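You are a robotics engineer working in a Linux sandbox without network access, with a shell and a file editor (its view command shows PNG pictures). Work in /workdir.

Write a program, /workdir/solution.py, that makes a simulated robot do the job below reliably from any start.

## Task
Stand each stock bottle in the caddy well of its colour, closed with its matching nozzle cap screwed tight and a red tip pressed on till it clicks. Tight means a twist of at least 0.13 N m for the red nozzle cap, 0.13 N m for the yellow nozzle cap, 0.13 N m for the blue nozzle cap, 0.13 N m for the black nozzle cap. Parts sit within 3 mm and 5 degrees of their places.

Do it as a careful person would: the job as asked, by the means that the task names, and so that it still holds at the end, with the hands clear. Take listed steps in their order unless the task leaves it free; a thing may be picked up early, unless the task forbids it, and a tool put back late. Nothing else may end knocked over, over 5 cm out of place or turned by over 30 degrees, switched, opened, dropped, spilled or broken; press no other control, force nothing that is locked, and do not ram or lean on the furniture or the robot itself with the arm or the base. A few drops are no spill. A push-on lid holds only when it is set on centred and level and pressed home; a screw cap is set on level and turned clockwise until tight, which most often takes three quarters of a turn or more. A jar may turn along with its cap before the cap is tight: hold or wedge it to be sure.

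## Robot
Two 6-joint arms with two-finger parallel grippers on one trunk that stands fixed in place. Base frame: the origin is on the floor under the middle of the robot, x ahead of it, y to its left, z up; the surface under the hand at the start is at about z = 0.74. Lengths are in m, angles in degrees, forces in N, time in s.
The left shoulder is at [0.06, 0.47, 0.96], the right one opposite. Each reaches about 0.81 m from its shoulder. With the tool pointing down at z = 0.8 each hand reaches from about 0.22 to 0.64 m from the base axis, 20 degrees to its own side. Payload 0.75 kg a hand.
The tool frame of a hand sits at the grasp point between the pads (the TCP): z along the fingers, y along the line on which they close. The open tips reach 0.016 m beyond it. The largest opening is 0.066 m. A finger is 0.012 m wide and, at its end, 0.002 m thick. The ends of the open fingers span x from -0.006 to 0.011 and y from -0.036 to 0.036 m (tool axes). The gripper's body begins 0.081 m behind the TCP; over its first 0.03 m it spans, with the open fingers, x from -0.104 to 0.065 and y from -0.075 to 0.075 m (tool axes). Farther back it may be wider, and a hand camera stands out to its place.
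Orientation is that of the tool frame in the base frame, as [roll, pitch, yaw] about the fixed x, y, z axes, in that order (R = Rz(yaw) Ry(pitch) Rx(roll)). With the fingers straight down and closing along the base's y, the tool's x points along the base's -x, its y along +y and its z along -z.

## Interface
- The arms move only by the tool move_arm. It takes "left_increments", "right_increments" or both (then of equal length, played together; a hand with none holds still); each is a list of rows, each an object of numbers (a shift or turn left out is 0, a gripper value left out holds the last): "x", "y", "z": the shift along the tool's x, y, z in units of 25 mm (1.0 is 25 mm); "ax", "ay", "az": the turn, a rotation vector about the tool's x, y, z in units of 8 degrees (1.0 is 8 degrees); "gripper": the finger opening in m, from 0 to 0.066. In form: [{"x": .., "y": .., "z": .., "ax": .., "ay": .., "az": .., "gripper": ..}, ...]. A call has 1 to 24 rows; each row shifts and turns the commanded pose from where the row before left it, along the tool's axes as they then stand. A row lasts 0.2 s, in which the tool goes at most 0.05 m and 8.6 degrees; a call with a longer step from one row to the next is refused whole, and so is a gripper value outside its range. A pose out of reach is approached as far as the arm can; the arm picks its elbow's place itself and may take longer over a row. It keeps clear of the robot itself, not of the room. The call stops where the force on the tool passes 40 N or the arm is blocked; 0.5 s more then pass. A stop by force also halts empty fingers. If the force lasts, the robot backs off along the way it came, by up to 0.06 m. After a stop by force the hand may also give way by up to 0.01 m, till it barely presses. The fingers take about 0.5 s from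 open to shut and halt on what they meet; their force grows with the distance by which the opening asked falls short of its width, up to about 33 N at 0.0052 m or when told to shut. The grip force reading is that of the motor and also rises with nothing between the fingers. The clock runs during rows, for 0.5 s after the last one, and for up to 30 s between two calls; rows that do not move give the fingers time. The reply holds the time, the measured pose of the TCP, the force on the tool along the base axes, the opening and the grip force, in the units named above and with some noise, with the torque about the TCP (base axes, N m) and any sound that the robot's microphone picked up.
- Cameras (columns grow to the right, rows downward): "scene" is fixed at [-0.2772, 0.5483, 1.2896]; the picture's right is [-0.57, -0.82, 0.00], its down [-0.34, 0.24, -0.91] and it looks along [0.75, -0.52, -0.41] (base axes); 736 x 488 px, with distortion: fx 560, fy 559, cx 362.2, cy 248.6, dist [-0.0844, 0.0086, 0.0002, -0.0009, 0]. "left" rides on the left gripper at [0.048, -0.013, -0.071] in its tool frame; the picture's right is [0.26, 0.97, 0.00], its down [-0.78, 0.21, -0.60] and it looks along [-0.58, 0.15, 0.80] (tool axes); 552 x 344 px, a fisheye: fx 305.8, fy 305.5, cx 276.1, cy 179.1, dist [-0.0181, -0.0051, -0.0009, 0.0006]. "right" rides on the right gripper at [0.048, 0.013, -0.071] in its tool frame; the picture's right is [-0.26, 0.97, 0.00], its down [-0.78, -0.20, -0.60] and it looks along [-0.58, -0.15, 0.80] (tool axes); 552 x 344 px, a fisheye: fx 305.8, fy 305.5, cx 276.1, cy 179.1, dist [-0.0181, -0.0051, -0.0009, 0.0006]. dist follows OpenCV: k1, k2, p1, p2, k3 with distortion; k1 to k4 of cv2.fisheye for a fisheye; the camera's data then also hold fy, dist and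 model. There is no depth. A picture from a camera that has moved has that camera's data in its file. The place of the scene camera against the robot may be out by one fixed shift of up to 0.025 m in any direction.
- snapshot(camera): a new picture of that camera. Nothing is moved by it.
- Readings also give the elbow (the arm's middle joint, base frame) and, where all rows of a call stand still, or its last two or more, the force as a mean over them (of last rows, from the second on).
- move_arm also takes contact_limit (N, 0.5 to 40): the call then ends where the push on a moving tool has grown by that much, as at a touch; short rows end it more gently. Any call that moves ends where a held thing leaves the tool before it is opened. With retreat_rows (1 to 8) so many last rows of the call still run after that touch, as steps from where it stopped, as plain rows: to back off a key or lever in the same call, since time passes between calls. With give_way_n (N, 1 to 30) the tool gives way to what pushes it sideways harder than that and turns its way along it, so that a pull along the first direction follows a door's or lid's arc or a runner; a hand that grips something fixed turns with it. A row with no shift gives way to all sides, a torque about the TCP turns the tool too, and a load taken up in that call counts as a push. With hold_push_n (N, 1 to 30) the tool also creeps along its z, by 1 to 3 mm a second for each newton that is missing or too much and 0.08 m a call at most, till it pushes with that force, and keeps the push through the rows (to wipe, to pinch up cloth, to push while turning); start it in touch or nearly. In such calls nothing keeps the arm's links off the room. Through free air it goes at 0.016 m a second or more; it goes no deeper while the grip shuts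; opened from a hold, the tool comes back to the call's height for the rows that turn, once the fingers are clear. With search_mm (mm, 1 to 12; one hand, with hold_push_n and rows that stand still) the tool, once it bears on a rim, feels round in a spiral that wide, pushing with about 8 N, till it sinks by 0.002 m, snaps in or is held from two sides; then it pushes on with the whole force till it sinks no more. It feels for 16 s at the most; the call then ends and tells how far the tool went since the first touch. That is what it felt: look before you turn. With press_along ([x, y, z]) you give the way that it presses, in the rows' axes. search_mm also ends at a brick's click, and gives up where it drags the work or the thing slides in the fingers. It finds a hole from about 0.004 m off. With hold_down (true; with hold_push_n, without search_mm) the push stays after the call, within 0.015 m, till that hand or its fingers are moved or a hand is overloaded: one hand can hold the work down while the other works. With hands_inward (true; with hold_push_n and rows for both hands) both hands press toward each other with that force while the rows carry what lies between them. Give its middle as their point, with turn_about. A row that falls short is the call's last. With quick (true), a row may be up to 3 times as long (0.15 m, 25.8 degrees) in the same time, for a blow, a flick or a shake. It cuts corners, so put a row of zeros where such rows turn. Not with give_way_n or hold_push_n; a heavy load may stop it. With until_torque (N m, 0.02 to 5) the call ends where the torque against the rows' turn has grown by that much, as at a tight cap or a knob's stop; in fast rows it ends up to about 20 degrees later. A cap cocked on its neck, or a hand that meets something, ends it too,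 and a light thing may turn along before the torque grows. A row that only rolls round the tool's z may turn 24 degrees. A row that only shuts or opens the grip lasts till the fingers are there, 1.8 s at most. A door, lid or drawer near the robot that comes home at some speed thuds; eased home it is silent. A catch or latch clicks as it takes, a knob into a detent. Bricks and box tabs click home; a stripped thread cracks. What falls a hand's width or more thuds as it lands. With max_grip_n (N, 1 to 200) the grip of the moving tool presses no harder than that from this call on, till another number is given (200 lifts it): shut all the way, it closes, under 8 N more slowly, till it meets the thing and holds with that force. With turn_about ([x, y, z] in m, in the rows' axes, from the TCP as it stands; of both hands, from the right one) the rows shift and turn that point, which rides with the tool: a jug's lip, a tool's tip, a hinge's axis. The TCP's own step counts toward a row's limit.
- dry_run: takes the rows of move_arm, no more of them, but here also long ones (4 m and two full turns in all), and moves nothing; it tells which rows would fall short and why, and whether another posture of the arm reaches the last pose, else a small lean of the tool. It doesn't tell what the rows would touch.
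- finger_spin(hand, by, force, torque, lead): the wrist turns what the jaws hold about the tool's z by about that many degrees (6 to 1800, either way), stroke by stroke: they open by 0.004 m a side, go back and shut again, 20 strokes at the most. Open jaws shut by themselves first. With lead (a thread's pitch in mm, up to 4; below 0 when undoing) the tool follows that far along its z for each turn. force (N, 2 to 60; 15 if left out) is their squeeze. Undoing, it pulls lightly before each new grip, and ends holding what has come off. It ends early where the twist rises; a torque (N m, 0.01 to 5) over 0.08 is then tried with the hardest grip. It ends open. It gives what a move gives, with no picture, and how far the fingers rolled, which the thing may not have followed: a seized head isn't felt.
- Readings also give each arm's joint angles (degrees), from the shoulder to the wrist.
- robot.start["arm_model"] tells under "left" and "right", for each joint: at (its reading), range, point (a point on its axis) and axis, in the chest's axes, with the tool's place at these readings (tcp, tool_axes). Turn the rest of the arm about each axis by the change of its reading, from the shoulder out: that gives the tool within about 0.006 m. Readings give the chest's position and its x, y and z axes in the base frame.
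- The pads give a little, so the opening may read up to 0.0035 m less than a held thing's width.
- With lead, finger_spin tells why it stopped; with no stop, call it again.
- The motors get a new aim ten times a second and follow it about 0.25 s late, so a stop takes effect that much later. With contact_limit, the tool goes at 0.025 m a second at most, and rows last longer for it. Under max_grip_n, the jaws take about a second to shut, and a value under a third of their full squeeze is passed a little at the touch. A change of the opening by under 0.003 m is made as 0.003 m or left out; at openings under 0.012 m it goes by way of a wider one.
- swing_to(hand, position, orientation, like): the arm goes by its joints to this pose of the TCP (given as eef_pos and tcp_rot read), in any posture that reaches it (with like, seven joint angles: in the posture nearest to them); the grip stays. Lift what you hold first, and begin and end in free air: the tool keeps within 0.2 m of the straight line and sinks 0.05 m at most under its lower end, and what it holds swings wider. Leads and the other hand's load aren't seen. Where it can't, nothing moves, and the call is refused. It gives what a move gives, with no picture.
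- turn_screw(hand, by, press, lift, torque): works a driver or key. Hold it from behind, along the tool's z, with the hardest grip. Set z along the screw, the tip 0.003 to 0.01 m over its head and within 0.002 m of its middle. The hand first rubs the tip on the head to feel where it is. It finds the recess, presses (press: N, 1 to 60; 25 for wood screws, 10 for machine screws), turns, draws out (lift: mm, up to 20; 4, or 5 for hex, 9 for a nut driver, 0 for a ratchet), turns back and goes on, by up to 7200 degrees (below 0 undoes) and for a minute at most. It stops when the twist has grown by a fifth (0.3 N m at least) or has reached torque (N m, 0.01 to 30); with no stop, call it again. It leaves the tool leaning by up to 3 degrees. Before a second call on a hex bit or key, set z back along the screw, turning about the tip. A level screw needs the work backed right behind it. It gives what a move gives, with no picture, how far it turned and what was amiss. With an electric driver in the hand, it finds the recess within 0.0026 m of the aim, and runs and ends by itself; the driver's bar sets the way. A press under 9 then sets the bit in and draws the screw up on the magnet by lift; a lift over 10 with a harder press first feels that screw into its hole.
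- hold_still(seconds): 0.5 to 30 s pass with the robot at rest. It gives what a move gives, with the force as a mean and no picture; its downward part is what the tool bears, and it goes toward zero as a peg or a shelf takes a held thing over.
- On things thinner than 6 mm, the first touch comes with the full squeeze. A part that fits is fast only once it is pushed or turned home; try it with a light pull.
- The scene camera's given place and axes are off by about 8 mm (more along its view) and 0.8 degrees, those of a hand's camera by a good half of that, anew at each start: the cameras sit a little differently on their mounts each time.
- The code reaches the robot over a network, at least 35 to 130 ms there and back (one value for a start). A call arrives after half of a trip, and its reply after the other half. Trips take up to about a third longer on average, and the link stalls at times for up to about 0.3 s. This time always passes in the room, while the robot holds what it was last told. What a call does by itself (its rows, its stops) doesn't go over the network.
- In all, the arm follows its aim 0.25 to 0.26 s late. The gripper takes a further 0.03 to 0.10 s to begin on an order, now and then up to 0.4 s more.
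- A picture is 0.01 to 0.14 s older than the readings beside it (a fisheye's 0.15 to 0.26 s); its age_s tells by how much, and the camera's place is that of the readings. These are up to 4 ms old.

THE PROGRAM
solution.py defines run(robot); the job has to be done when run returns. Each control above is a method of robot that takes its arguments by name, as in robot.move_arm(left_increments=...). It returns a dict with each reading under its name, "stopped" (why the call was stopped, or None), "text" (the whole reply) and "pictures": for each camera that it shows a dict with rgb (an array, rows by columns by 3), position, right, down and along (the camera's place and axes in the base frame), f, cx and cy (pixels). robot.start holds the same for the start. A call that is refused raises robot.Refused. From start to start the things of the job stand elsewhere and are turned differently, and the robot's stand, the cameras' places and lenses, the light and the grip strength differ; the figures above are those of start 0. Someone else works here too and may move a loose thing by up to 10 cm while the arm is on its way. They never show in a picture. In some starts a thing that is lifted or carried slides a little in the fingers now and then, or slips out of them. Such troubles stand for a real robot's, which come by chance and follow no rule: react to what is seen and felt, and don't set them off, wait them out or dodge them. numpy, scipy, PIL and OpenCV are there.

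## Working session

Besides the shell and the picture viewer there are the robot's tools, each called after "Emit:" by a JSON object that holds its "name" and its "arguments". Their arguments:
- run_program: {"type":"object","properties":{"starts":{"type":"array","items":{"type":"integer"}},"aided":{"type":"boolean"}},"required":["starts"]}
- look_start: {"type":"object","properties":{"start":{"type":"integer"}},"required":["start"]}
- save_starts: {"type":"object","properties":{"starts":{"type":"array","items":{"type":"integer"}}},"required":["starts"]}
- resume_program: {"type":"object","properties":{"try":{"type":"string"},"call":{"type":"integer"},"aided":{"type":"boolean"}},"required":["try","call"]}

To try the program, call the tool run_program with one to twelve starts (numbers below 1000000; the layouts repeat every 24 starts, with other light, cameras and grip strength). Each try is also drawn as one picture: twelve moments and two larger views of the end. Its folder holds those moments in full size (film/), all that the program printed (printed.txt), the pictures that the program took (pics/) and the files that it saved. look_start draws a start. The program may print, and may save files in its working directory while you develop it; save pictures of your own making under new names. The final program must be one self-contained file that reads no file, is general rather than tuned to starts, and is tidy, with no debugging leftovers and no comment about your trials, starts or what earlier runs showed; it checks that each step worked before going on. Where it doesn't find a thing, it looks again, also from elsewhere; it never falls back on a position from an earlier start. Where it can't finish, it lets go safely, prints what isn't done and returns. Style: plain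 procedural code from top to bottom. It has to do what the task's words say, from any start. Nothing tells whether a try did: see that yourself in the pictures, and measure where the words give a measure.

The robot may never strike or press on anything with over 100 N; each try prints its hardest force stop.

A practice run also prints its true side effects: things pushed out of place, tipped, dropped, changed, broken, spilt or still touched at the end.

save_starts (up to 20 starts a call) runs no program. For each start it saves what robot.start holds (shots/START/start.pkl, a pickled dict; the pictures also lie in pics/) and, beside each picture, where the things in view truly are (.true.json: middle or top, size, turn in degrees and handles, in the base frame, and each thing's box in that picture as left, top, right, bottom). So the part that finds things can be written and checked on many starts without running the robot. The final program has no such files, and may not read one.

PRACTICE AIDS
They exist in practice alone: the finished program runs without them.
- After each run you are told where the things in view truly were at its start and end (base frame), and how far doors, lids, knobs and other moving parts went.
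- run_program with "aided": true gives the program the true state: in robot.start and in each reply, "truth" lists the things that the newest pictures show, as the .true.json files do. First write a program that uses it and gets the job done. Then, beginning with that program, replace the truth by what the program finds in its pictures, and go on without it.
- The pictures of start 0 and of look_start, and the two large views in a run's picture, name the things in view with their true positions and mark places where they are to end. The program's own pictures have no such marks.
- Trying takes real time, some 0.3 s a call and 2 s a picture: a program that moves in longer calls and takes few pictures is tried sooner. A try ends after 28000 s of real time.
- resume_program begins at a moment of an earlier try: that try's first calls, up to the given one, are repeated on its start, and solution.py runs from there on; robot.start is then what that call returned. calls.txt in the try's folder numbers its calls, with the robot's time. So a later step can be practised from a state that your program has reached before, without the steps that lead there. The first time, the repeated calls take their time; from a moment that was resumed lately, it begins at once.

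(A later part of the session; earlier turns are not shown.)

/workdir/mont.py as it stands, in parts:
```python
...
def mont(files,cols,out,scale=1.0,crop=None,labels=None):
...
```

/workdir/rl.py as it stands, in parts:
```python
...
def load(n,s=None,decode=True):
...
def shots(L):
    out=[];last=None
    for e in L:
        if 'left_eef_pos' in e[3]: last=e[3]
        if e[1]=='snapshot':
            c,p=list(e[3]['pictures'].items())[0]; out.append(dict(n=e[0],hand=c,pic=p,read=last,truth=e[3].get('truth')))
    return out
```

```bash
cd /workdir; cat src/kin0.py src/log.py rl.py mont.py cam0.py truth.py exp/e2.py
```

```text
import numpy as np, cv2, time
from scipy.spatial.transform import Rotation as Rot
SH={'left':np.array([0.06,0.47,0.96]),'right':np.array([0.06,-0.47,0.96])}
def rx(a): c,s=np.cos(a),np.sin(a); return np.array([[1,0,0],[0,c,-s],[0,s,c]])
def ry(a): c,s=np.cos(a),np.sin(a); return np.array([[c,0,s],[0,1,0],[-s,0,c]])
def rz(a): c,s=np.cos(a),np.sin(a); return np.array([[c,-s,0],[s,c,0],[0,0,1]])
D=np.pi/180
def fk(hand,q):
    R=rz(q[0])@ry(q[1]); p=SH[hand]+R@[0.06,0,0.3]
    R=R@ry(q[2]); p=p+R@[0,0,0.3]
    R=R@rz(q[3])@ry(q[4])@rz(q[5])
    return p+R[:,2]*0.1997,R
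def wrap(a): return (a+np.pi)%(2*np.pi)-np.pi
def ik(hand,p,R,near=None):
    w=p-R[:,2]*0.1997-SH[hand]; h=np.arctan2(w[1],w[0]); r=np.hypot(w[0],w[1]); d=np.linalg.norm(w)
    L1=np.hypot(0.06,0.3); o=np.arctan2(0.06,0.3)
    c=(d*d-L1*L1-0.09)/(2*L1*0.3)
    if abs(c)>1: return None
    b=np.arccos(c); a=np.arctan2(r,w[2])-np.arctan2(0.3*np.sin(b),L1+0.3*np.cos(b))
    q1,q2=a-o,b+o
    M=(rz(h)@ry(q1+q2)).T@R
    t=np.arccos(np.clip(M[2,2],-1,1)); u=np.arctan2(M[1,2],M[0,2]); v=np.arctan2(M[2,1],-M[2,0])
    S=[np.array([h,q1,q2,u,t,v]),np.array([h,q1,q2,wrap(u+np.pi),-t,wrap(v+np.pi)])]
    return min(S,key=lambda s:abs(s[3]) if near is None else np.abs(s-near).sum())
def joints(r,hand):
    j=np.array(r[hand+'_joint angles'])*D; s=-1 if hand=='left' else 1
    return np.array([s*j[0],j[1],j[3],s*j[4],j[5],s*j[6]])
def like(hand,q):
    s=-1 if hand=='left' else 1
    return [float(x/D) for x in (s*q[0],q[1],0,q[2],s*q[3],q[4],s*q[5])]
def pose(r,hand): return np.array(r[hand+'_eef_pos']),Rot.from_euler('xyz',r[hand+'_tcp_rot'],degrees=True).as_matrix()
def rpy(R): return [float(x) for x in Rot.from_matrix(R).as_euler('xyz',degrees=True)]
def rvec(R): return Rot.from_matrix(R).as_rotvec()
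def rmat(v): return Rot.from_rotvec(v).as_matrix()
def tool(head=0,lean=0,spin=0):
    return rz(head*D)@ry(np.pi-lean*D)@rz(spin*D)
def rows(p0,R0,p1,R1,n=None,step=0.03,ang=7):
    v=rvec(R0.T@R1)
    if n is None: n=int(max(1,np.ceil(np.linalg.norm(p1-p0)/step),np.ceil(np.linalg.norm(v)/D/ang)))
    out=[]
    for i in range(n):
        s=(R0@rmat(v*i/n)).T@(p1-p0)/n/0.025; a=v/n/D/8
        out.append(dict(x=float(s[0]),y=float(s[1]),z=float(s[2]),ax=float(a[0]),ay=float(a[1]),az=float(a[2])))
    return out
import pickle as _pk, time as _tm
class _Log:
    def __init__(s,robot):
        s._r=robot; s.start=robot.start; s.Refused=robot.Refused; s._f=open('log.pkl','wb'); s._n=0; s._w('start',{},robot.start)
    def _w(s,name,kw,r):
        r2=dict(r); r2['pictures']={c:{k:(cv2.imencode('.png',v[:,:,::-1])[1] if k=='rgb' else v) for k,v in p.items()} for c,p in r.get('pictures',{}).items()}
        _pk.dump((s._n,name,kw,r2,_tm.time()),s._f); s._f.flush(); s._n+=1
    def note(s,name,**kw):
        _pk.dump((s._n-1,'note:'+name,kw,{},_tm.time()),s._f); s._f.flush()
    def __getattr__(s,name):
        def f(**kw):
            r=getattr(s._r,name)(**kw); s._w(name,kw,r); return r
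        return f
import pickle,glob,cv2,numpy as np
def rundir(n,s=None):
    return sorted(glob.glob(f'/workdir/runs/{int(n):03d}_*'+('' if s is None else f'start{s}')))[0]
def load(n,s=None,decode=True):
    fs=glob.glob(rundir(n,s)+'/**/log.pkl',recursive=True)
    f=open(fs[0],'rb'); out=[]
    while True:
        try: e=pickle.load(f)
        except Exception: break
        if decode:
            for p in e[3].get('pictures',{}).values(): p['rgb']=cv2.imdecode(p['rgb'],1)[:,:,::-1].copy()
        out.append(e)
    return out
def shots(L):
    out=[];last=None
    for e in L:
        if 'left_eef_pos' in e[3]: last=e[3]
        if e[1]=='snapshot':
            c,p=list(e[3]['pictures'].items())[0]; out.append(dict(n=e[0],hand=c,pic=p,read=last,truth=e[3].get('truth')))
    return out
import sys,cv2,numpy as np
def mont(files,cols,out,scale=1.0,crop=None,labels=None):
    ims=[]
    for i,f in enumerate(files):
        im=cv2.imread(f) if isinstance(f,str) else f
        if crop: im=im[crop[1]:crop[3],crop[0]:crop[2]]
        im=cv2.resize(im,None,fx=scale,fy=scale,interpolation=cv2.INTER_AREA if scale<1 else cv2.INTER_CUBIC)
        if labels: cv2.putText(im,str(labels[i]),(4,16),0,0.55,(0,255,0),1,cv2.LINE_AA)
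        ims.append(im)
    H=max(i.shape[0] for i in ims);W=max(i.shape[1] for i in ims)
    ims=[cv2.copyMakeBorder(i,0,H-i.shape[0],0,W-i.shape[1],0) for i in ims]
    while len(ims)%cols: ims.append(np.zeros_like(ims[0]))
    cv2.imwrite(out,np.vstack([np.hstack(ims[i:i+cols]) for i in range(0,len(ims),cols)]))
exec(open('/workdir/src/kin0.py').read())
def campose(p): return np.array(p['position'],float),np.array([p['right'],p['down'],p['along']],float).T
def proj(p,X,C=None):
    c,R=C if C is not None else campose(p)
    Y=(np.asarray(X)-c)@R; k=p['dist']
    if p['model']=='fisheye':
        r=np.hypot(Y[...,0],Y[...,1])+1e-12; t=np.arctan2(r,Y[...,2]); t2=t*t
        s=t*(1+t2*(k[0]+t2*(k[1]+t2*(k[2]+t2*k[3]))))/r
        return np.stack([p['cx']+p['f']*s*Y[...,0],p['cy']+p['fy']*s*Y[...,1]],-1)
    x=Y[...,0]/Y[...,2];y=Y[...,1]/Y[...,2];r2=x*x+y*y;s=1+r2*(k[0]+r2*(k[1]+r2*k[4]))
    return np.stack([p['cx']+p['f']*(x*s+2*k[2]*x*y+k[3]*(r2+2*x*x)),p['cy']+p['fy']*(y*s+k[2]*(r2+2*y*y)+2*k[3]*x*y)],-1)
def circ(c,r,n=60,R=np.eye(3)):
    a=np.linspace(0,2*np.pi,n); return np.array(c)+r*np.stack([np.cos(a),np.sin(a),0*a],1)@R.T
def seg(a,b,n=30): return np.linspace(a,b,n)
def rect(c,w,h,R):
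    P=[np.array(c)+R@[sx*w/2,sy*h/2,0] for sx,sy in[(1,1),(1,-1),(-1,-1),(-1,1),(1,1)]]
    return np.vstack([seg(P[i],P[i+1]) for i in range(4)])
def draw(im,p,X,C=None,col=(0,255,0),s=1):
    U=(proj(p,X,C)+0.5)*s-0.5
    cv2.polylines(im,[np.round(U*16).astype(np.int32)],False,col,1,cv2.LINE_AA,4)
import json,glob
def things(s):
    out={}
    for c in ['scene','left','right']:
        for t in json.load(open(f'shots/{s}/pics/000_{c}.true.json'))['things']:
            out[(t['name'],tuple(t['centre']) if 'centre' in t else None)]=t
    return list(out.values())
if __name__=='__main__':
    import sys
    for s in range(int(sys.argv[1]),int(sys.argv[2])):
        T=things(s)
        print('==',s)
        for key in ['caddy','board','bottle','cap','tip']:
            print('  ',key,' | '.join(f"{t['name'].split()[0][:3] if key in('bottle','cap') else ''} {t['centre'][0]*1000:.0f},{t['centre'][1]*1000:.0f},{t['centre'][2]*1000:.0f}"+(f" y{t['yaw']:.0f}" if t['tilt']>3 or key in('caddy','board') else '')+(f" t{t['tilt']}" if t['tilt'] else '') for t in T if t['name'].endswith(key)))
def run(robot):
    robot=_Log(robot)
    def go(hand,p,R,pic=True):
        p=np.array(p,float); q=ik(hand,p,R)
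        if q is None: print('no ik',p); return
        try: r=robot.swing_to(hand=hand,position=[float(x) for x in p],orientation=rpy(R),like=like(hand,q))
        except robot.Refused as e: print('refused',p); return
        r=robot.hold_still(seconds=0.5)
        if pic: robot.snapshot(camera=hand)
    go('right',[0.25,-0.42,1.05],tool(),False)
    for h,s in(('left',1),('right',-1)):
        for p,a in POSES:
            R=tool(s*a[0],a[1],s*a[2])
            if len(a)>3: R=R@ry(-a[3]*D)
            go(h,[p[0],s*p[1],p[2]],R)
        for g in [0.039,0.014]:
            robot.move_arm(**{h+'_increments':[{'gripper':g},{},{}]}); robot.snapshot(camera=h)
    robot.snapshot(camera='scene')
POSES=[([0.30,0.10,1.05],(0,0,0)),([0.33,0.05,0.98],(-50,0,0)),([0.36,0.0,1.0],(-55,30,70)),([0.45,0.05,1.0],(-47,45,160)),([0.40,0.12,1.0],(-45,80,165)),([0.52,0.28,1.02],(-20,40,160)),
 ([0.45,0.25,1.0],(-90,15,0)),([0.42,0.15,1.0],(-10,25,-90)),([0.22,0.20,1.0],(-20,-15,0)),([0.45,0.36,1.05],(0,0,0)),([0.27,0.33,1.08],(0,0,0)),([0.25,0.42,1.0],(0,-15,0))]
```

```bash
cd /workdir; cat cal1.py cal3.py carve.py
```

```text
exec(open('/workdir/src/a_base.py').read())
import rl,pickle,sys
from mont import mont
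O=np.array([0.45,0,0.78])
NP=24
def true_q(h,q,th):
    g=gravity_torques(h,q)
    return q+th[:6]+th[12:18]*g+th[18:24]*np.tanh(g/0.05)
def place_camera(s,th):
    p,R=forward(s['hand'],true_q(s['hand'],s['q'],th))
    c=p+R@(s['mc']+th[6:9]); A=R@turn(th[9:12])@s['mR']
    n=s['nu']; W=turn(n[3:]); s['tool']=(p,R)
    s['at']=c+n[:3]; s['axes']=W@A
def project(s,X):
    Y=(X-s['at'])@s['axes']; L=s['lens']; k=L['dist']
    r=np.hypot(Y[...,0],Y[...,1])+1e-12; t=np.arctan2(r,Y[...,2]); t2=t*t
    m=t*(1+t2*(k[0]+t2*(k[1]+t2*(k[2]+t2*k[3]))))/r
    return np.stack([L['cx']+L['f']*m*Y[...,0],L['cy']+L['fy']*m*Y[...,1]],-1)
def sample(img,U):
    U=np.asarray(U,np.float32); sh=U.shape[:-1]; V=U.reshape(-1,U.shape[-2],2)
    out=cv2.remap(img,V,None,cv2.INTER_LINEAR,borderMode=cv2.BORDER_CONSTANT)
    return out.reshape(sh+img.shape[2:])
def line(a,b,step):
    n=max(2,int(norm(np.subtract(b,a))/step)); f=(np.arange(n)+.5)[:,None]/n
    return a+f*np.subtract(b,a),np.tile(unit(np.subtract(b,a)),(n,1))
def ring(c,r,n):
    a=np.arange(n)*2*np.pi/n; d=np.stack([np.cos(a),np.sin(a),0*a],1); return c+r*d,np.cross(EZ,d)
def rectangle(c,h,step):
    P=[c+np.array([i*h[0],j*h[1],0]) for i,j in((1,-1),(1,1),(-1,1),(-1,-1),(1,-1))]
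    return [line(P[i],P[i+1],step) for i in range(4)]
def edge_rows(s,X,T,reach,pol=0):
    U=project(s,X); G=np.stack([project(s,X+e*1e-4)-U for e in np.eye(3)],-1)*1e4
    t=unit(np.einsum('nij,nj->ni',G,T)); N=t[:,::-1]*[-1,1]
    steps=np.arange(-reach-1,reach+1.01,0.5)
    Q=U[:,None]+N[:,None]*steps[None,:,None]
    pr=sum(sample(s['img'],Q+k*t[:,None]) for k in(-1.5,0,1.5))/3
    d=pr[:,2:]-pr[:,:-2]; g=norm(d); steps=steps[1:-1]
    g=g*(np.reshape(pol,(-1,1))*d.sum(2)>=0)
    ok=sample(s['clear'],Q)[:,1:-1]>0.99
    w=g*np.exp(-0.5*(steps/(reach*0.8))**2)*ok; w[:,0]=w[:,-1]=0
    w[:,1:-1]*=(g[:,1:-1]>=g[:,2:])&(g[:,1:-1]>=g[:,:-2])
    i=np.clip(w.argmax(1),1,len(steps)-2); r=np.arange(len(i)); a,b,c=g[r,i-1],g[r,i],g[r,i+1]
    miss=steps[i]+0.5*np.clip(0.5*(a-c)/(a-2*b+c-1e-9),-1,1)
    wt=np.clip((b-3)/8,0,1)*(w.max(1)>0)*ok[:,len(steps)//2]
    A=np.einsum('ni,nij->nj',N,G)
    return np.hstack([A,np.cross(X-O,A)]),miss,wt,U,N
def behind_box(s,X,c,R,h):
    a=(s['at']-c)@R; d=(X-s['at'])@R+1e-12
    t1=(-h-a)/d;t2=(h-a)/d; lo=np.minimum(t1,t2).max(1); hi=np.maximum(t1,t2).min(1)
    return (lo<hi)&(lo<1)
def caddy_edges(s,W):
    p,R=W['caddy']; parts=[ring(w,WELL_RADIUS,28) for w in WELLS]; n=sum(len(a) for a,b in parts)
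    parts+=rectangle(np.zeros(3),CADDY_HALF,0.01)
    X=np.vstack([a for a,b in parts]);T=np.vstack([b for a,b in parts]); pol=np.where(np.arange(len(X))<n,1,0)
    return p+X@R.T,T@R.T,pol
def board_edges(s,W):
    p,R=W['board']; parts=[]
    for X,T in rectangle(np.zeros(3),BOARD_HALF,0.01):
        out=np.cross(T[0],EZ); X=p+X@R.T; T=T@R.T
        if (s['at']-X[0])@(R@out)<0.0: parts.append((X,T))
    if not parts: return np.zeros((0,3)),np.zeros((0,3)),0
    X=np.vstack([a for a,b in parts]);T=np.vstack([b for a,b in parts]); c,Rc=W['caddy']
    k=~behind_box(s,X,c-Rc[:,2]*0.024,Rc,np.array([.156,.048,.028]))
    return X[k],T[k],np.ones(k.sum())
def cam_twists(s,th):
    h=s['hand']; J=np.zeros((6,NP)); q=true_q(h,s['q'],th); Jq=joint_twists(h,q,O); R=s['tool'][1]; g=gravity_torques(h,s['q'])
    J[:,:6]=Jq; J[:3,6:9]=R; J[3:,9:12]=R; J[:3,9:12]=np.cross(R.T,O-s['at']).T; J[:,12:18]=Jq*g; J[:,18:24]=Jq*np.tanh(g/0.05)
    return J
def moved(P,x): return turn(x[3:])@(P[0]-O)+O+x[:3],turn(x[3:])@P[1]
def step(S,W,reach,SD,NU):
    n=2*NP+12+6*len(S); rows=[]
    for k,s in enumerate(S):
        hi=HANDS.index(s['hand']); Jc=cam_twists(s,W[s['hand']]); Jn=np.eye(6); Jn[:3,3:]=np.cross(np.eye(3),O-s['at']).T
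        s['dbg']=[]
        for oi,f in enumerate((board_edges,caddy_edges)):
            X,T,pol=f(s,W)
            if len(X)==0: continue
            J,m,w,U,N=edge_rows(s,X,T,reach,pol); s['dbg'].append((U,m,w))
            idx=np.r_[hi*NP+np.arange(NP),2*NP+oi*6+np.arange(6),2*NP+12+6*k+np.arange(6)]
            rows.append((idx,np.hstack([-J@Jc,J,-J@Jn]),m,w))
    cur=np.concatenate([W['left'],W['right'],np.zeros(12)]+[s['nu'] for s in S])
    sd=np.concatenate([SD,SD,[.05,.05,1e-5,1e-5,1e-5,.1],[.05,.05,.01,.05,.05,.1]]+[NU]*len(S))
    x=np.zeros(n)
    for it in range(6):
        H=np.diag(1/sd**2); b=-cur/sd**2
        for idx,J,m,w in rows:
            e=m-J@x[idx]; sc=max(0.4,reach*0.5*0.6**it); ww=w/(1+(e/sc)**2)**2/sc**2*0.3
            H[np.ix_(idx,idx)]+=J.T@(J*ww[:,None]); b[idx]+=J.T@(m*ww)
        x=np.linalg.solve(H,b)
    W['left']=W['left']+x[:NP]; W['right']=W['right']+x[NP:2*NP]
    W['board']=moved(W['board'],x[2*NP:2*NP+6]); W['caddy']=moved(W['caddy'],x[2*NP+6:2*NP+12])
    for k,s in enumerate(S): s['nu']=s['nu']+x[2*NP+12+6*k:][:6]; place_camera(s,W[s['hand']])
    W['sd']=np.sqrt(np.diag(np.linalg.inv(H)))
def ortho(s,z,xs,ys):
    X=np.stack(np.meshgrid(xs,ys,indexing='ij')+(np.full((len(xs),len(ys)),z),),-1)
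    U=project(s,X); return sample(s['img'],U),sample(s['clear'],U)>0.99
XS=np.arange(0.2,0.8,0.002);YS=np.arange(-0.5,0.5,0.002)
def find_wells(s):
    im,ok=ortho(s,BOARD_Z+CADDY_HEIGHT,XS,YS); L=cv2.GaussianBlur(np.log(im.sum(2)+30),(0,0),1); warm=(im[...,0]-im[...,2])/(im[...,0]+im[...,2]+10)
    ok=ok&(warm>0.08); sc=np.zeros_like(L)
    for a in np.arange(16)*np.pi/8:
        d=np.array([np.cos(a),np.sin(a)])/0.002
        sh=lambda A,r:np.roll(A,tuple(-np.round(d*r).astype(int)),(0,1))
        sc+=np.clip((sh(L,0.032)-sh(L,0.021))/0.3,-1,1)*sh(ok,0.032)*sh(ok,0.021)/16
    sc=cv2.GaussianBlur(sc,(0,0),2); i,j=np.where((sc==cv2.dilate(sc,np.ones((21,21))))&(sc>0.66))
    return np.stack([XS[i],YS[j],np.full(len(i),BOARD_Z+CADDY_HEIGHT)],1)
def load(run,st):
    L=rl.load(run,st); S=[]
    for e in rl.shots(L):
        h=e['hand']
        if h=='scene': continue
        P=e['pic']; p,R=read_pose(e['read'],h); A=np.array([P['right'],P['down'],P['along']]).T
        S.append(dict(n=e['n'],hand=h,q=read_joints(e['read'],h),lens=P,rgb=P['rgb'],img=cv2.GaussianBlur(P['rgb'].astype(np.float32),(0,0),0.7),opening=e['read'][h+'_opening'],mc=(P['position']-p)@R,mR=R.T@A,nu=np.zeros(6),truth=e['truth']))
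    for h in HANDS:
        Sh=[s for s in S if s['hand']==h]; mc=np.mean([s['mc'] for s in Sh],0); mR=Rotation.from_matrix([s['mR'] for s in Sh]).mean().as_matrix()
        m=np.percentile([s['rgb'].max(2) for s in Sh if s['opening']>0.06],75,axis=0).astype(np.uint8); m=cv2.dilate((cv2.medianBlur(m,5)<100).astype(np.uint8),np.ones((7,7)))
        for s in Sh: s['mc']=mc; s['mR']=mR; s['clear']=(1-m).astype(np.float32); place_camera(s,np.zeros(NP))
    return L,S
def calibrate(st,extra=0,run=7):
    L,Sall=load(run,st); S=[s for s in Sall if s['opening']>0.06]; T={t['name']:t for t in L[0][3]['truth']}
    k=T['bottle caddy'];b=T['grey work board']
    W=dict(left=np.zeros(NP),right=np.zeros(NP),caddy=(np.array(k['centre'])+[0,0,.024],about(2,k['yaw']*DEG)@about(0,k['tilt']*DEG)),board=(np.array(b['centre'][:2]+[BOARD_Z]),about(2,b['yaw']*DEG)))
    SD=np.r_[[2*DEG]*6,[.005]*3,[.4*DEG]*3,np.array([1e-4,.3,.3,1,1,1])*DEG*(extra+1e-4),np.array([1e-4,1e-4,1e-4,.3,.3,.3])*DEG*(extra+1e-4)]; NU=np.r_[[.0005]*3,[.1*DEG]*3]
    D=[(s,X) for s in S for X in find_wells(s)]; D=[(s,project(s,X)) for s,X in D]
    for it in range(6):
        H=np.zeros((2*NP,2*NP))+np.diag(1/np.r_[SD,SD]**2); bb=-np.r_[W['left'],W['right']]/np.r_[SD,SD]**2; E=[]
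        for s,u in D:
            X=W['caddy'][0]+WELLS@W['caddy'][1].T; U=project(s,X); i=norm(U-u).argmin(); G=np.stack([project(s,X[i]+e*1e-4)-U[i] for e in np.eye(3)],-1)*1e4
            J=-np.hstack([G,np.cross(X[i]-O,G)])@cam_twists(s,W[s['hand']]); m=u-U[i]; sc=max(2,20*0.5**it); w=1/(1+(m@m)/sc**2)**2/sc**2; idx=HANDS.index(s['hand'])*NP+np.arange(NP)
            H[np.ix_(idx,idx)]+=J.T@J*w; bb[idx]+=J.T@m*w; E.append(norm(m))
        x=np.linalg.solve(H,bb); W['left']+=x[:NP]; W['right']+=x[NP:]
        for s in S: place_camera(s,W[s['hand']])
    for reach in(8,6,4,3,2,2): step(S,W,reach,SD,NU)
    return L,Sall,S,W,T,E
if __name__=='__main__':
  np.set_printoptions(linewidth=200,suppress=True)
  for st in range(48,60):
    L,Sall,S,W,T,E=calibrate(st,int(sys.argv[1]))
    for h in HANDS:
        nu=np.array([s['nu'] for s in S if s['hand']==h]); th=W[h]
        print(st,h[0],np.round(th[:6]/DEG,1),np.round(th[6:9]*1000,1),np.round(th[9:12]/DEG,1),np.round(th[13:18]/DEG,2) if int(sys.argv[1]) else '',np.round(th[21:24]/DEG,2) if int(sys.argv[1]) else '','nu %.2f %.2f'%(nu[:,:3].std()*1000,nu[:,3:].std()/DEG))
    print('   wells',len(E),np.round(np.median(E),1),np.sum(np.array(E)>5),'caddy',np.round((W['caddy'][0]-W['caddy'][1][:,2]*.024-T['bottle caddy']['centre'])*1000,1),np.round(W['caddy'][1][:2,2]/DEG,1),'board',np.round((W['board'][0]-T['grey work board']['centre'])[:2]*1000,1),flush=True)
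    for s in Sall: place_camera(s,W[s['hand']])
    pickle.dump((W,[{k:v for k,v in s.items() if k not in('img','clear','dbg')} for s in Sall],L[0][3]['truth']),open(f'/tmp/cal{st}.pkl','wb'))
exec(open('/workdir/src/a_base.py').read())
import rl,pickle,sys
from mont import mont
O=np.array([0.45,0,0.78])
NP=24
Q0=np.array([0,.3,1.5,0,1.2,0])
def true_q(h,q,th):
    g=gravity_torques(h,q)
    return q+th[:6]+th[18:24]*(q-Q0)
def place_camera(s,th):
    p,R=forward(s['hand'],true_q(s['hand'],s['q'],th))
    e,w=chain(s['hand'],true_q(s['hand'],s['q'],th))[:2]; s['dirs']=(unit(e-SHOULDER[s['hand']]),unit(w-e)); p=p+th[12:15]+th[15]*s['dirs'][0]+th[16]*s['dirs'][1]
    c=p+R@(s['mc']+th[6:9]); A=R@turn(th[9:12])@s['mR']
    n=s['nu']; W=turn(n[3:]); s['tool']=(p,R)
    s['at']=c+n[:3]; s['axes']=W@A
def project(s,X):
    Y=(X-s['at'])@s['axes']; L=s['lens']; k=L['dist']
    r=np.hypot(Y[...,0],Y[...,1])+1e-12; t=np.arctan2(r,Y[...,2]); t2=t*t
    m=t*(1+t2*(k[0]+t2*(k[1]+t2*(k[2]+t2*k[3]))))/r
    return np.stack([L['cx']+L['f']*m*Y[...,0],L['cy']+L['fy']*m*Y[...,1]],-1)
def sample(img,U):
    U=np.asarray(U,np.float32); sh=U.shape[:-1]; V=U.reshape(-1,U.shape[-2],2)
    out=cv2.remap(img,V,None,cv2.INTER_LINEAR,borderMode=cv2.BORDER_CONSTANT)
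    return out.reshape(sh+img.shape[2:])
def line(a,b,step):
    n=max(2,int(norm(np.subtract(b,a))/step)); f=(np.arange(n)+.5)[:,None]/n
    return a+f*np.subtract(b,a),np.tile(unit(np.subtract(b,a)),(n,1))
def ring(c,r,n):
    a=np.arange(n)*2*np.pi/n; d=np.stack([np.cos(a),np.sin(a),0*a],1); return c+r*d,np.cross(EZ,d)
def rectangle(c,h,step):
    P=[c+np.array([i*h[0],j*h[1],0]) for i,j in((1,-1),(1,1),(-1,1),(-1,-1),(1,-1))]
    return [line(P[i],P[i+1],step) for i in range(4)]
def edge_rows(s,X,T,reach,pol=0):
    U=project(s,X); G=np.stack([project(s,X+e*1e-4)-U for e in np.eye(3)],-1)*1e4
    t=unit(np.einsum('nij,nj->ni',G,T)); N=t[:,::-1]*[-1,1]
    steps=np.arange(-reach-1,reach+1.01,0.5)
    Q=U[:,None]+N[:,None]*steps[None,:,None]
    pr=sum(sample(s['img'],Q+k*t[:,None]) for k in(-1.5,0,1.5))/3
    d=pr[:,2:]-pr[:,:-2]; g=norm(d); steps=steps[1:-1]
    g=g*(np.reshape(pol,(-1,1))*d.sum(2)>=0)
    ok=sample(s['clear'],Q)[:,1:-1]>0.99
    w=g*np.exp(-0.5*(steps/(reach*0.8))**2)*ok; w[:,0]=w[:,-1]=0
    w[:,1:-1]*=(g[:,1:-1]>=g[:,2:])&(g[:,1:-1]>=g[:,:-2])
    i=np.clip(w.argmax(1),1,len(steps)-2); r=np.arange(len(i)); a,b,c=g[r,i-1],g[r,i],g[r,i+1]
    miss=steps[i]+0.5*np.clip(0.5*(a-c)/(a-2*b+c-1e-9),-1,1)
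    wt=np.clip((b-3)/8,0,1)*(w.max(1)>0)*ok[:,len(steps)//2]
    A=np.einsum('ni,nij->nj',N,G)
    return np.hstack([A,np.cross(X-O,A)]),miss,wt,U,N
def behind_box(s,X,c,R,h):
    a=(s['at']-c)@R; d=(X-s['at'])@R+1e-12
    t1=(-h-a)/d;t2=(h-a)/d; lo=np.minimum(t1,t2).max(1); hi=np.maximum(t1,t2).min(1)
    return (lo<hi)&(lo<1)
def caddy_edges(s,W):
    p,R=W['caddy']; parts=[ring(w,WELL_RADIUS,28) for w in WELLS]; n=sum(len(a) for a,b in parts)
    parts+=rectangle(np.zeros(3),CADDY_HALF,0.01)
    X=np.vstack([a for a,b in parts]);T=np.vstack([b for a,b in parts]); pol=np.where(np.arange(len(X))<n,1,0)
    return p+X@R.T,T@R.T,pol
def board_edges(s,W):
    p,R=W['board']; parts=[]
    for X,T in rectangle(np.zeros(3),BOARD_HALF,0.01):
        out=np.cross(T[0],EZ); X=p+X@R.T; T=T@R.T
        if (s['at']-X[0])@(R@out)<0.0: parts.append((X,T))
    if not parts: return np.zeros((0,3)),np.zeros((0,3)),0
    X=np.vstack([a for a,b in parts]);T=np.vstack([b for a,b in parts]); c,Rc=W['caddy']
    k=~behind_box(s,X,c-Rc[:,2]*0.024,Rc,np.array([.156,.048,.028]))
    return X[k],T[k],np.ones(k.sum())
def cam_twists(s,th):
    h=s['hand']; J=np.zeros((6,NP)); q=true_q(h,s['q'],th); Jq=joint_twists(h,q,O); R=s['tool'][1]; g=gravity_torques(h,s['q'])
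    J[:,:6]=Jq; J[:3,6:9]=R; J[3:,9:12]=R; J[:3,9:12]=np.cross(R.T,O-s['at']).T; J[:3,12:15]=np.eye(3); J[:3,15]=s['dirs'][0]; J[:3,16]=s['dirs'][1]; J[:,18:24]=Jq*(s['q']-Q0)
    return J
def moved(P,x): return turn(x[3:])@(P[0]-O)+O+x[:3],turn(x[3:])@P[1]
def step(S,W,reach,SD,NU):
    n=2*NP+12+6*len(S); rows=[]
    for k,s in enumerate(S):
        hi=HANDS.index(s['hand']); Jc=cam_twists(s,W[s['hand']]); Jn=np.eye(6); Jn[:3,3:]=np.cross(np.eye(3),O-s['at']).T
        s['dbg']=[]
        for oi,f in enumerate((board_edges,caddy_edges)):
            X,T,pol=f(s,W)
            if len(X)==0: continue
            J,m,w,U,N=edge_rows(s,X,T,reach,pol); s['dbg'].append((U,m,w))
            idx=np.r_[hi*NP+np.arange(NP),2*NP+oi*6+np.arange(6),2*NP+12+6*k+np.arange(6)]
            rows.append((idx,np.hstack([-J@Jc,J,-J@Jn]),m,w))
    cur=np.concatenate([W['left'],W['right'],np.zeros(12)]+[s['nu'] for s in S])
    sd=np.concatenate([SD,SD,[1e-5,1e-5,1e-5,1e-5,1e-5,.1],[.05,.05,.01,.05,.05,.1]]+[NU]*len(S))
    x=np.zeros(n)
    for it in range(6):
        H=np.diag(1/sd**2); b=-cur/sd**2
        for idx,J,m,w in rows:
            e=m-J@x[idx]; sc=max(0.4,reach*0.5*0.6**it); ww=w/(1+(e/sc)**2)**2/sc**2*0.3
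            H[np.ix_(idx,idx)]+=J.T@(J*ww[:,None]); b[idx]+=J.T@(m*ww)
        x=np.linalg.solve(H,b)
    W['left']=W['left']+x[:NP]; W['right']=W['right']+x[NP:2*NP]
    W['board']=moved(W['board'],x[2*NP:2*NP+6]); W['caddy']=moved(W['caddy'],x[2*NP+6:2*NP+12])
    for k,s in enumerate(S): s['nu']=s['nu']+x[2*NP+12+6*k:][:6]; place_camera(s,W[s['hand']])
    W['sd']=np.sqrt(np.diag(np.linalg.inv(H)))
def ortho(s,z,xs,ys):
    X=np.stack(np.meshgrid(xs,ys,indexing='ij')+(np.full((len(xs),len(ys)),z),),-1)
    U=project(s,X); return sample(s['img'],U),sample(s['clear'],U)>0.99
XS=np.arange(0.2,0.8,0.002);YS=np.arange(-0.5,0.5,0.002)
def find_wells(s):
    im,ok=ortho(s,BOARD_Z+CADDY_HEIGHT,XS,YS); L=cv2.GaussianBlur(np.log(im.sum(2)+30),(0,0),1); warm=(im[...,0]-im[...,2])/(im[...,0]+im[...,2]+10)
    ok=ok&(warm>0.08); sc=np.zeros_like(L)
    for a in np.arange(16)*np.pi/8:
        d=np.array([np.cos(a),np.sin(a)])/0.002
        sh=lambda A,r:np.roll(A,tuple(-np.round(d*r).astype(int)),(0,1))
        sc+=np.clip((sh(L,0.032)-sh(L,0.021))/0.3,-1,1)*sh(ok,0.032)*sh(ok,0.021)/16
    sc=cv2.GaussianBlur(sc,(0,0),2); i,j=np.where((sc==cv2.dilate(sc,np.ones((21,21))))&(sc>0.66))
    return np.stack([XS[i],YS[j],np.full(len(i),BOARD_Z+CADDY_HEIGHT)],1)
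def load(run,st):
    L=rl.load(run,st); S=[]
    for e in rl.shots(L):
        h=e['hand']
        if h=='scene': continue
        P=e['pic']; p,R=read_pose(e['read'],h); A=np.array([P['right'],P['down'],P['along']]).T
        S.append(dict(n=e['n'],hand=h,q=read_joints(e['read'],h),lens=P,rgb=P['rgb'],img=cv2.GaussianBlur(P['rgb'].astype(np.float32),(0,0),0.7),opening=e['read'][h+'_opening'],mc=(P['position']-p)@R,mR=R.T@A,nu=np.zeros(6),truth=e['truth']))
    for h in HANDS:
        Sh=[s for s in S if s['hand']==h]; mc=np.mean([s['mc'] for s in Sh],0); mR=Rotation.from_matrix([s['mR'] for s in Sh]).mean().as_matrix()
        m=np.percentile([s['rgb'].max(2) for s in Sh if s['opening']>0.06],75,axis=0).astype(np.uint8); m=cv2.dilate((cv2.medianBlur(m,5)<100).astype(np.uint8),np.ones((7,7)))
        for s in Sh: s['mc']=mc; s['mR']=mR; s['clear']=(1-m).astype(np.float32); place_camera(s,np.zeros(NP))
    return L,S
def calibrate(st,extra=0,run=7):
    L,Sall=load(run,st); S=[s for s in Sall if s['opening']>0.06]; T={t['name']:t for t in L[0][3]['truth']}
    k=T['bottle caddy'];b=T['grey work board']
    W=dict(left=np.zeros(NP),right=np.zeros(NP),caddy=(np.array(k['centre'])+[0,0,.024],about(2,k['yaw']*DEG)@about(0,k['tilt']*DEG)),board=(np.array(b['centre'][:2]+[BOARD_Z]),about(2,b['yaw']*DEG)))
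    SD=np.r_[[2*DEG]*6,[.005]*3,[.4*DEG]*3,[.005*(extra&1)+1e-7]*3,[.003*(extra>>1&1)+1e-7]*3,[.01*(extra>>2&1)+1e-7]*6]; NU=np.r_[[.0005]*3,[.1*DEG]*3]
    D=[(s,X) for s in S for X in find_wells(s)]; D=[(s,project(s,X)) for s,X in D]
    for it in range(6):
        H=np.zeros((2*NP,2*NP))+np.diag(1/np.r_[SD,SD]**2); bb=-np.r_[W['left'],W['right']]/np.r_[SD,SD]**2; E=[]
        for s,u in D:
            X=W['caddy'][0]+WELLS@W['caddy'][1].T; U=project(s,X); i=norm(U-u).argmin(); G=np.stack([project(s,X[i]+e*1e-4)-U[i] for e in np.eye(3)],-1)*1e4
            J=-np.hstack([G,np.cross(X[i]-O,G)])@cam_twists(s,W[s['hand']]); m=u-U[i]; sc=max(2,20*0.5**it); w=1/(1+(m@m)/sc**2)**2/sc**2; idx=HANDS.index(s['hand'])*NP+np.arange(NP)
            H[np.ix_(idx,idx)]+=J.T@J*w; bb[idx]+=J.T@m*w; E.append(norm(m))
        x=np.linalg.solve(H,bb); W['left']+=x[:NP]; W['right']+=x[NP:]
        for s in S: place_camera(s,W[s['hand']])
    for reach in(8,6,4,3,2,2): step(S,W,reach,SD,NU)
    return L,Sall,S,W,T,E
if __name__=='__main__':
  np.set_printoptions(linewidth=200,suppress=True)
  for st in (48,49,53,54,55,57,59):
    L,Sall,S,W,T,E=calibrate(st,int(sys.argv[1]))
    for h in HANDS:
        nu=np.array([s['nu'] for s in S if s['hand']==h]); th=W[h]
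        print(st,h[0],np.round(th[:6]/DEG,1),np.round(th[6:9]*1000,1),np.round(th[9:12]/DEG,1),np.round(th[12:17]*1000,1),np.round(th[18:24]*100,1),'nu %.2f %.2f'%(nu[:,:3].std()*1000,nu[:,3:].std()/DEG))
    print('   wells',len(E),np.round(np.median(E),1),np.sum(np.array(E)>5),'caddy',np.round((W['caddy'][0]-W['caddy'][1][:,2]*.024-T['bottle caddy']['centre'])*1000,1),np.round(W['caddy'][1][:2,2]/DEG,1),'board',np.round((W['board'][0]-T['grey work board']['centre'])[:2]*1000,1),flush=True)
    for s in Sall: place_camera(s,W[s['hand']])
    pickle.dump((W,[{k:v for k,v in s.items() if k not in('img','clear','dbg')} for s in Sall],L[0][3]['truth']),open(f'/tmp/cal{st}.pkl','wb'))
from cal3 import *
V=[]
for st in (48,49,53,54,55,59):
    W,S,T=pickle.load(open(f'/tmp/cal{st}.pkl','rb'))
    for h in HANDS:
        Sh=[s for s in S if s['hand']==h]; th=W[h]; s=Sh[0]
        cam=dict(at=s['mc']+th[6:9],axes=turn(th[9:12])@s['mR'],lens=s['lens'])
        m=np.percentile([s['rgb'].max(2) for s in Sh if s['opening']>0.06],88,axis=0).astype(np.float32)
        V.append((cam,0.066,m,st,h))
        for s in Sh[-2:]: V.append((cam,s['opening'],s['rgb'].max(2).astype(np.float32),st,h))
pickle.dump(V,open('/tmp/fingers.pkl','wb'))
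if __name__=='__main__':
  print([round(v[1],4) for v in V[:6]])
  xs=np.arange(-0.035,0.035,0.0004); zs=np.arange(-0.08,0.025,0.0004); ims=[]
  for sg in(1,-1):
    for d in (0.0003,0.003,0.01,0.02):
        acc=0;cnt=0
        for cam,o,m,st,h in V:
            X=np.stack(np.broadcast_arrays(xs[None,:],sg*(o/2+d),zs[:,None]),-1); U=project(cam,X)
            ok=sample(np.ones_like(m),U)>0.99; acc=acc+ok*(sample(m,U)>115); cnt=cnt+ok
        im=cv2.cvtColor((255*np.clip(acc/np.maximum(cnt,1)*2,0,1)).astype(np.uint8),8); im[cnt==0]=(80,0,0)
        im=cv2.resize(im,None,fx=2.4,fy=2.4,interpolation=0)
        for x in np.arange(-.03,.031,.01): im[:,int((x+.0352)/.0004*2.4)]=(0,160,0) if abs(x)>1e-6 else (0,0,255)
        for z in np.arange(-.07,.021,.01): im[int((z+.0802)/.0004*2.4)]=(0,160,0) if abs(z)>1e-6 else (0,0,255)
        ims.append(im)
  mont(ims,4,'v/a.png')
```

View /workdir/start0/pics/000_scene.png

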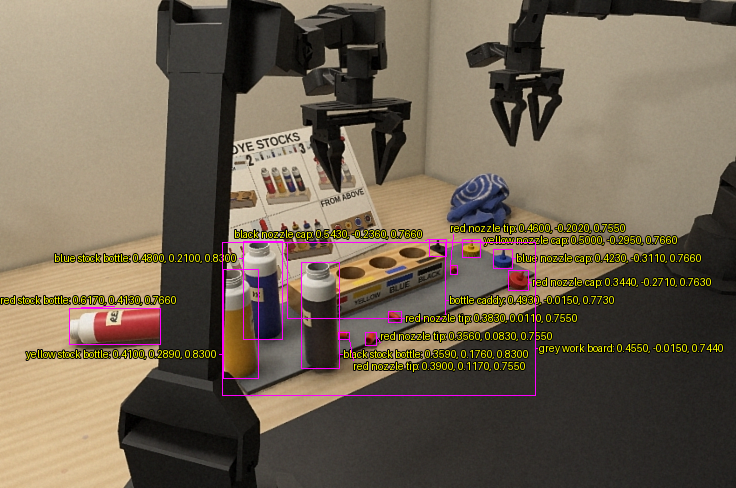

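```bash
cd /workdir; python3 truth.py 0 24; python3 - <<'E'
import rl
from mont import mont
L=rl.load(7,48); S=rl.shots(L)
mont([s['pic']['rgb'][:,:,::-1].copy() for s in S[:3]+S[14:17]],3,'v/a.png')
print(L[0][3]['truth'])
E
```

```text
== 0
   caddy  493,-15,773 y-90
   board  455,-15,744 y-90
   bottle red 617,413,766 y-27 t90 | yel 410,289,830 | blu 480,210,830 | bla 359,176,830
   cap red 344,-271,763 y-27 t21 | yel 500,-295,766 | blu 423,-311,766 | bla 543,-236,766
   tip  356,83,755 y-148 t90 |  383,11,755 y106 t93 |  390,117,755 y-36 t93 |  460,-202,755 y52 t93
== 1
   caddy  413,-133,773 y2
   board  405,-65,744 y-90
   bottle red 449,-1,830 | yel 334,250,830 | blu 483,144,830 | bla 308,162,830
   cap red 521,-342,762 y-96 t17 | yel 422,-319,766 | blu 286,-296,761 y97 t15 | bla 499,-277,766
   tip  308,-31,755 y-77 t93 |  284,104,746 y-158 t93 |  337,24,755 y-32 t93 |  328,-219,755 y34 t93
== 2
   caddy  493,-15,773 y-90
   board  455,-15,744 y-90
   bottle red 512,295,830 | yel 407,408,765 y2 t90 | blu 505,189,830 | bla 361,150,830
   cap red 319,-314,757 | yel 565,-266,763 y-26 t23 | blu 378,-218,766 | bla 443,-233,766
   tip  415,108,755 y-46 t93 |  422,69,755 y12 t93 |  428,-22,755 y-36 t91 |  374,-149,755 y1 t93
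== 3
   caddy  493,-15,773 y-90
   board  455,-15,744 y-90
   bottle red 535,303,830 | yel 455,286,830 | blu 543,214,830 | bla 399,168,830
   cap red 402,-266,766 | yel 317,-248,757 | blu 573,-238,762 y59 t16 | bla 483,-271,766
   tip  347,2,751 y-178 t134 |  360,48,755 y101 t92 |  396,-16,755 y70 t93 |  421,-155,755 y47 t93
== 4
   caddy  493,-15,773 y-90
   board  455,-15,744 y-90
   bottle red 665,348,766 y-87 t90 | yel 418,268,830 | blu 525,186,830 | bla 406,169,830
   cap red 451,-235,766 | yel 509,-273,766 | blu 319,-263,757 | bla 549,-218,766
   tip  389,-14,755 y-13 t93 |  418,17,755 y-53 t93 |  384,110,755 y33 t93 |  382,-152,755 y-1 t91
== 5
   caddy  493,-15,773 y-90
   board  455,-15,744 y-90
   bottle red 549,265,830 | yel 415,301,830 | blu 505,189,830 | bla 371,228,830
   cap red 396,-303,766 | yel 460,-303,766 | blu 314,-257,757 | bla 541,-232,766
   tip  416,111,755 y74 t93 |  369,4,755 y-30 t93 |  366,101,755 y-65 t93 |  334,-120,746 y175 t93
== 6
   caddy  512,-98,772 y88 t10
   board  405,-15,744 y-90
   bottle red 454,300,830 | yel 365,299,830 | blu 455,189,830 | bla 334,206,830
   cap red 310,-284,766 | yel 450,-295,766 | blu 389,-225,766 | bla 523,-294,762 y-155 t16
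   tip  347,-11,755 y-17 t91 |  397,-12,755 y-77 t91 |  387,81,755 y16 t93 |  339,-155,755 y80 t93
== 7
   caddy  543,-15,773 y-90
   board  505,-15,744 y-90
   bottle red 567,299,830 | yel 468,424,765 y2 t90 | blu 555,189,830 | bla 406,179,830
   cap red 430,-287,766 | yel 500,-294,766 | blu 356,-268,757 | bla 550,-220,766
   tip  463,141,755 y100 t93 |  412,29,755 y99 t93 |  410,128,755 y84 t93 |  446,-74,755 y54 t93
== 8
   caddy  484,-66,773 y94
   board  405,-65,744 y-90
   bottle red 455,222,830 | yel 410,368,766 y-1 t90 | blu 455,139,830 | bla 314,154,830
   cap red 410,-364,766 | yel 331,-272,766 | blu 291,-331,762 y113 t18 | bla 520,-312,762 y-68 t18
   tip  341,65,755 y-29 t93 |  315,-14,755 y-33 t93 |  368,-16,755 y61 t93 |  381,113,755 y-9 t93
== 9
   caddy  530,-30,773 y-107
   board  455,-15,744 y-90
   bottle red 552,292,830 | yel 471,280,830 | blu 438,197,830 | bla 365,184,830
   cap red 568,-261,762 y150 t19 | yel 485,-247,766 | blu 345,-303,763 y-36 t24 | bla 420,-235,766
   tip  373,94,755 y-57 t93 |  403,-48,755 y62 t93 |  406,52,755 y-24 t93 |  586,172,746 y71 t93
== 10
   caddy  543,-15,773 y-90
   board  505,-15,744 y-90
   bottle red 580,302,830 | yel 412,293,830 | blu 555,189,830 | bla 423,169,830
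   cap red 368,-306,757 | yel 353,-219,757 | blu 455,-289,766 | bla 579,-249,766
   tip  384,-24,746 y134 t93 |  468,3,755 y-70 t93 |  415,6,755 y43 t93 |  622,115,746 y30 t93
== 11
   caddy  543,-15,773 y-90
   board  505,-15,744 y-90
   bottle red 510,301,830 | yel 412,262,830 | blu 570,192,830 | bla 455,189,830
   cap red 541,-300,766 | yel 586,-234,766 | blu 462,-307,766 | bla 392,-280,762 y-20 t19
   tip  450,124,755 y106 t93 |  476,75,755 y82 t93 |  428,-37,755 y-33 t93 |  505,-190,755 y-6 t91
== 12
   caddy  543,-115,773 y-90
   board  505,-115,744 y-90
   bottle red 595,309,765 y0 t90 | yel 472,193,830 | blu 662,80,808 y76 t50 | bla 449,107,830
   cap red 531,-333,766 | yel 392,-367,762 y-41 t20 | blu 460,-320,766 | bla 529,-389,766
   tip  448,-132,755 y10 t93 |  379,-147,746 y138 t93 |  415,-90,755 y98 t93 |  441,-264,755 y29 t93
== 13
   caddy  493,-115,773 y-90
   board  455,-115,744 y-90
   bottle red 505,172,830 | yel 371,313,765 y0 t90 | blu 532,98,830 | bla 445,92,830
   cap red 542,-322,766 | yel 470,-411,766 | blu 301,-350,757 | bla 385,-342,766
   tip  332,-2,746 y164 t91 |  343,-151,746 y-112 t93 |  393,-131,755 y-43 t93 |  361,-266,755 y20 t93
== 14
   caddy  493,-15,773 y-90
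   board  455,-15,744 y-90
   bottle red 469,273,830 | yel 334,419,766 y3 t90 | blu 505,189,830 | bla 365,200,830
   cap red 394,-237,766 | yel 470,-299,766 | blu 313,-235,757 | bla 571,-245,762 y163 t17
   tip  408,114,755 y66 t93 |  392,-51,755 y30 t93 |  367,14,755 y33 t93 |  528,-187,755 y110 t93
== 15
   caddy  493,-70,773 y-90
   board  455,-70,744 y-90
   bottle red 507,217,830 | yel 423,230,830 | blu 506,134,830 | bla 406,135,830
   cap red 339,-361,762 y-59 t18 | yel 501,-363,766 | blu 430,-323,766 | bla 551,-274,766
   tip  367,-84,755 y30 t93 |  416,-60,755 y75 t93 |  309,-47,746 y124 t93 |  420,-204,755 y52 t93
== 16
   caddy  493,-15,773 y-90
   board  455,-15,744 y-90
   bottle red 505,272,830 | yel 394,288,830 | blu 505,189,830 | bla 405,189,830
   cap red 312,-313,757 | yel 550,-294,766 | blu 416,-272,766 | bla 484,-222,766
   tip  344,70,746 y174 t93 |  387,85,755 y-147 t93 |  387,117,755 y-57 t93 |  345,169,746 y-178 t93
== 17
   caddy  493,-65,773 y-90
   board  455,-65,744 y-90
   bottle red 510,364,765 y-179 t90 | yel 370,228,830 | blu 672,135,765 y89 t90 | bla 405,139,830
   cap red 544,-345,766 | yel 454,-284,766 | blu 514,-285,766 | bla 300,-289,757
   tip  343,-25,746 y-140 t93 |  343,89,746 y156 t93 |  340,-86,746 y-155 t93 |  377,-124,755 y27 t93
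== 18
   caddy  496,-14,773 y-92
   board  458,-12,744 y-92
   bottle red 518,273,830 | yel 395,292,830 | blu 515,190,830 | bla 415,194,830
   cap red 382,-304,766 | yel 516,-287,766 | blu 455,-254,766 | bla 533,-218,766
   tip  376,-31,755 y-52 t93 |  371,137,755 y-149 t93 |  406,-26,755 y119 t93 |  359,-144,755 y-114 t93
== 19
   caddy  543,-115,773 y-90
   board  505,-115,744 y-90
   bottle red 712,235,766 y-89 t90 | yel 437,186,830 | blu 492,95,830 | bla 526,318,765 y0 t90
   cap red 476,-411,766 | yel 358,-375,757 | blu 539,-405,766 | bla 622,-355,762 y-131 t16
   tip  393,-148,746 y160 t93 |  427,-146,755 y9 t93 |  432,-28,755 y-20 t93 |  428,49,755 y124 t93
== 20
   caddy  443,-65,773 y-90
   board  405,-65,744 y-90
   bottle red 455,360,766 y0 t90 | yel 402,361,766 y179 t90 | blu 450,178,830 | bla 308,167,830
   cap red 289,-293,762 y-71 t17 | yel 442,-304,766 | blu 376,-360,766 | bla 521,-353,762 y-142 t17
   tip  344,86,755 y82 t93 |  372,-18,755 y64 t93 |  298,-18,751 y147 t56 |  311,-236,755 y-2 t93
== 21
   caddy  445,-66,773 y-93
   board  408,-64,744 y-93
   bottle red 444,254,830 | yel 372,225,830 | blu 506,130,830 | bla 339,144,830
   cap red 321,-333,766 | yel 421,-364,766 | blu 370,-267,766 | bla 473,-275,766
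   tip  382,32,755 y-113 t93 |  324,-54,755 y57 t93 |  341,32,755 y-174 t93 |  265,-125,746 y-69 t93
== 22
   caddy  564,-117,773 y81 t7
   board  461,-110,744 y-89
   bottle red 530,165,830 | yel 391,323,765 y1 t90 | blu 508,94,830 | bla 415,125,830
   cap red 434,-378,766 | yel 304,-404,757 | blu 554,-402,766 | bla 555,-332,766
   tip  435,-132,755 y-39 t93 |  440,14,755 y-36 t93 |  414,-24,755 y72 t93 |  395,-249,755 y50 t93
== 23
   caddy  493,-65,773 y-90
   board  455,-65,744 y-90
   bottle red 482,213,830 | yel 393,368,766 y-180 t90 | blu 505,139,830 | bla 362,109,830
   cap red 380,-362,766 | yel 518,-360,766 | blu 415,-295,766 | bla 512,-289,766
   tip  411,5,755 y103 t93 |  406,-57,755 y85 t93 |  360,-88,755 y-3 t93 |  369,-259,755 y85 t93
[{'name': 'bottle caddy', 'centre': [0.493, -0.015, 0.773], 'size': [0.304, 0.088, 0.048], 'yaw': -90.0, 'tilt': 0, 'foot_top_z': [0.749, 0.797]}, {'name': 'red stock bottle', 'centre': [0.617, 0.413, 0.766], 'size': [0.051, 0.051, 0.162], 'yaw': -27.0, 'tilt': 90, 'foot_top_z': [0.735, 0.796]}, {'name': 'yellow stock bottle', 'centre': [0.41, 0.289, 0.83], 'size': [0.051, 0.051, 0.162], 'yaw': 9.0, 'tilt': 0, 'foot_top_z': [0.749, 0.91]}, {'name': 'blue stock bottle', 'centre': [0.48, 0.21, 0.83], 'size': [0.051, 0.051, 0.162], 'yaw': 177.0, 'tilt': 0, 'foot_top_z': [0.749, 0.91]}, {'name': 'black stock bottle', 'centre': [0.359, 0.176, 0.83], 'size': [0.051, 0.051, 0.162], 'yaw': 140.0, 'tilt': 0, 'foot_top_z': [0.749, 0.91]}, {'name': 'red nozzle cap', 'centre': [0.344, -0.271, 0.763], 'size': [0.039, 0.038, 0.034], 'yaw': -27.0, 'tilt': 21, 'foot_top_z': [0.738, 0.788]}, {'name': 'red nozzle tip', 'centre': [0.356, 0.083, 0.755], 'size': [0.014, 0.014, 0.02], 'yaw': -148.0, 'tilt': 90, 'foot_top_z': [0.746, 0.764]}, {'name':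 'yellow nozzle cap', 'centre': [0.5, -0.295, 0.766], 'size': [0.039, 0.038, 0.034], 'yaw': 90.0, 'tilt': 0, 'foot_top_z': [0.749, 0.783]}, {'name': 'red nozzle tip', 'centre': [0.383, 0.011, 0.755], 'size': [0.014, 0.014, 0.02], 'yaw': 106.0, 'tilt': 93, 'foot_top_z': [0.746, 0.764]}, {'name': 'blue nozzle cap', 'centre': [0.423, -0.311, 0.766], 'size': [0.039, 0.038, 0.034], 'yaw': -114.0, 'tilt': 0, 'foot_top_z': [0.749, 0.783]}, {'name': 'red nozzle tip', 'centre': [0.39, 0.118, 0.755], 'size': [0.014, 0.014, 0.02], 'yaw': -36.0, 'tilt': 93, 'foot_top_z': [0.746, 0.764]}, {'name': 'black nozzle cap', 'centre': [0.543, -0.236, 0.766], 'size': [0.039, 0.038, 0.034], 'yaw': -29.0, 'tilt': 0, 'foot_top_z': [0.749, 0.783]}, {'name': 'red nozzle tip', 'centre': [0.46, -0.202, 0.755], 'size': [0.014, 0.014, 0.02], 'yaw': 52.0, 'tilt': 93, 'foot_top_z': [0.746, 0.764]}, {'name': 'grey work board', 'centre': [0.455, -0.015, 0.744], 'size': [0.64, 0.2, 0.009], 'yaw': -90.0, 'tilt': 0, 'foot_top_z': [0.74, 0.749]}, {'name': 'stock leaflet', 'centre': [0.73, 0.029, 0.873], 'size': [0.42, 0.193, 0.265], 'yaw': -82.0, 'tilt': 0, 'foot_top_z': [0.74, 1.005]}]
```

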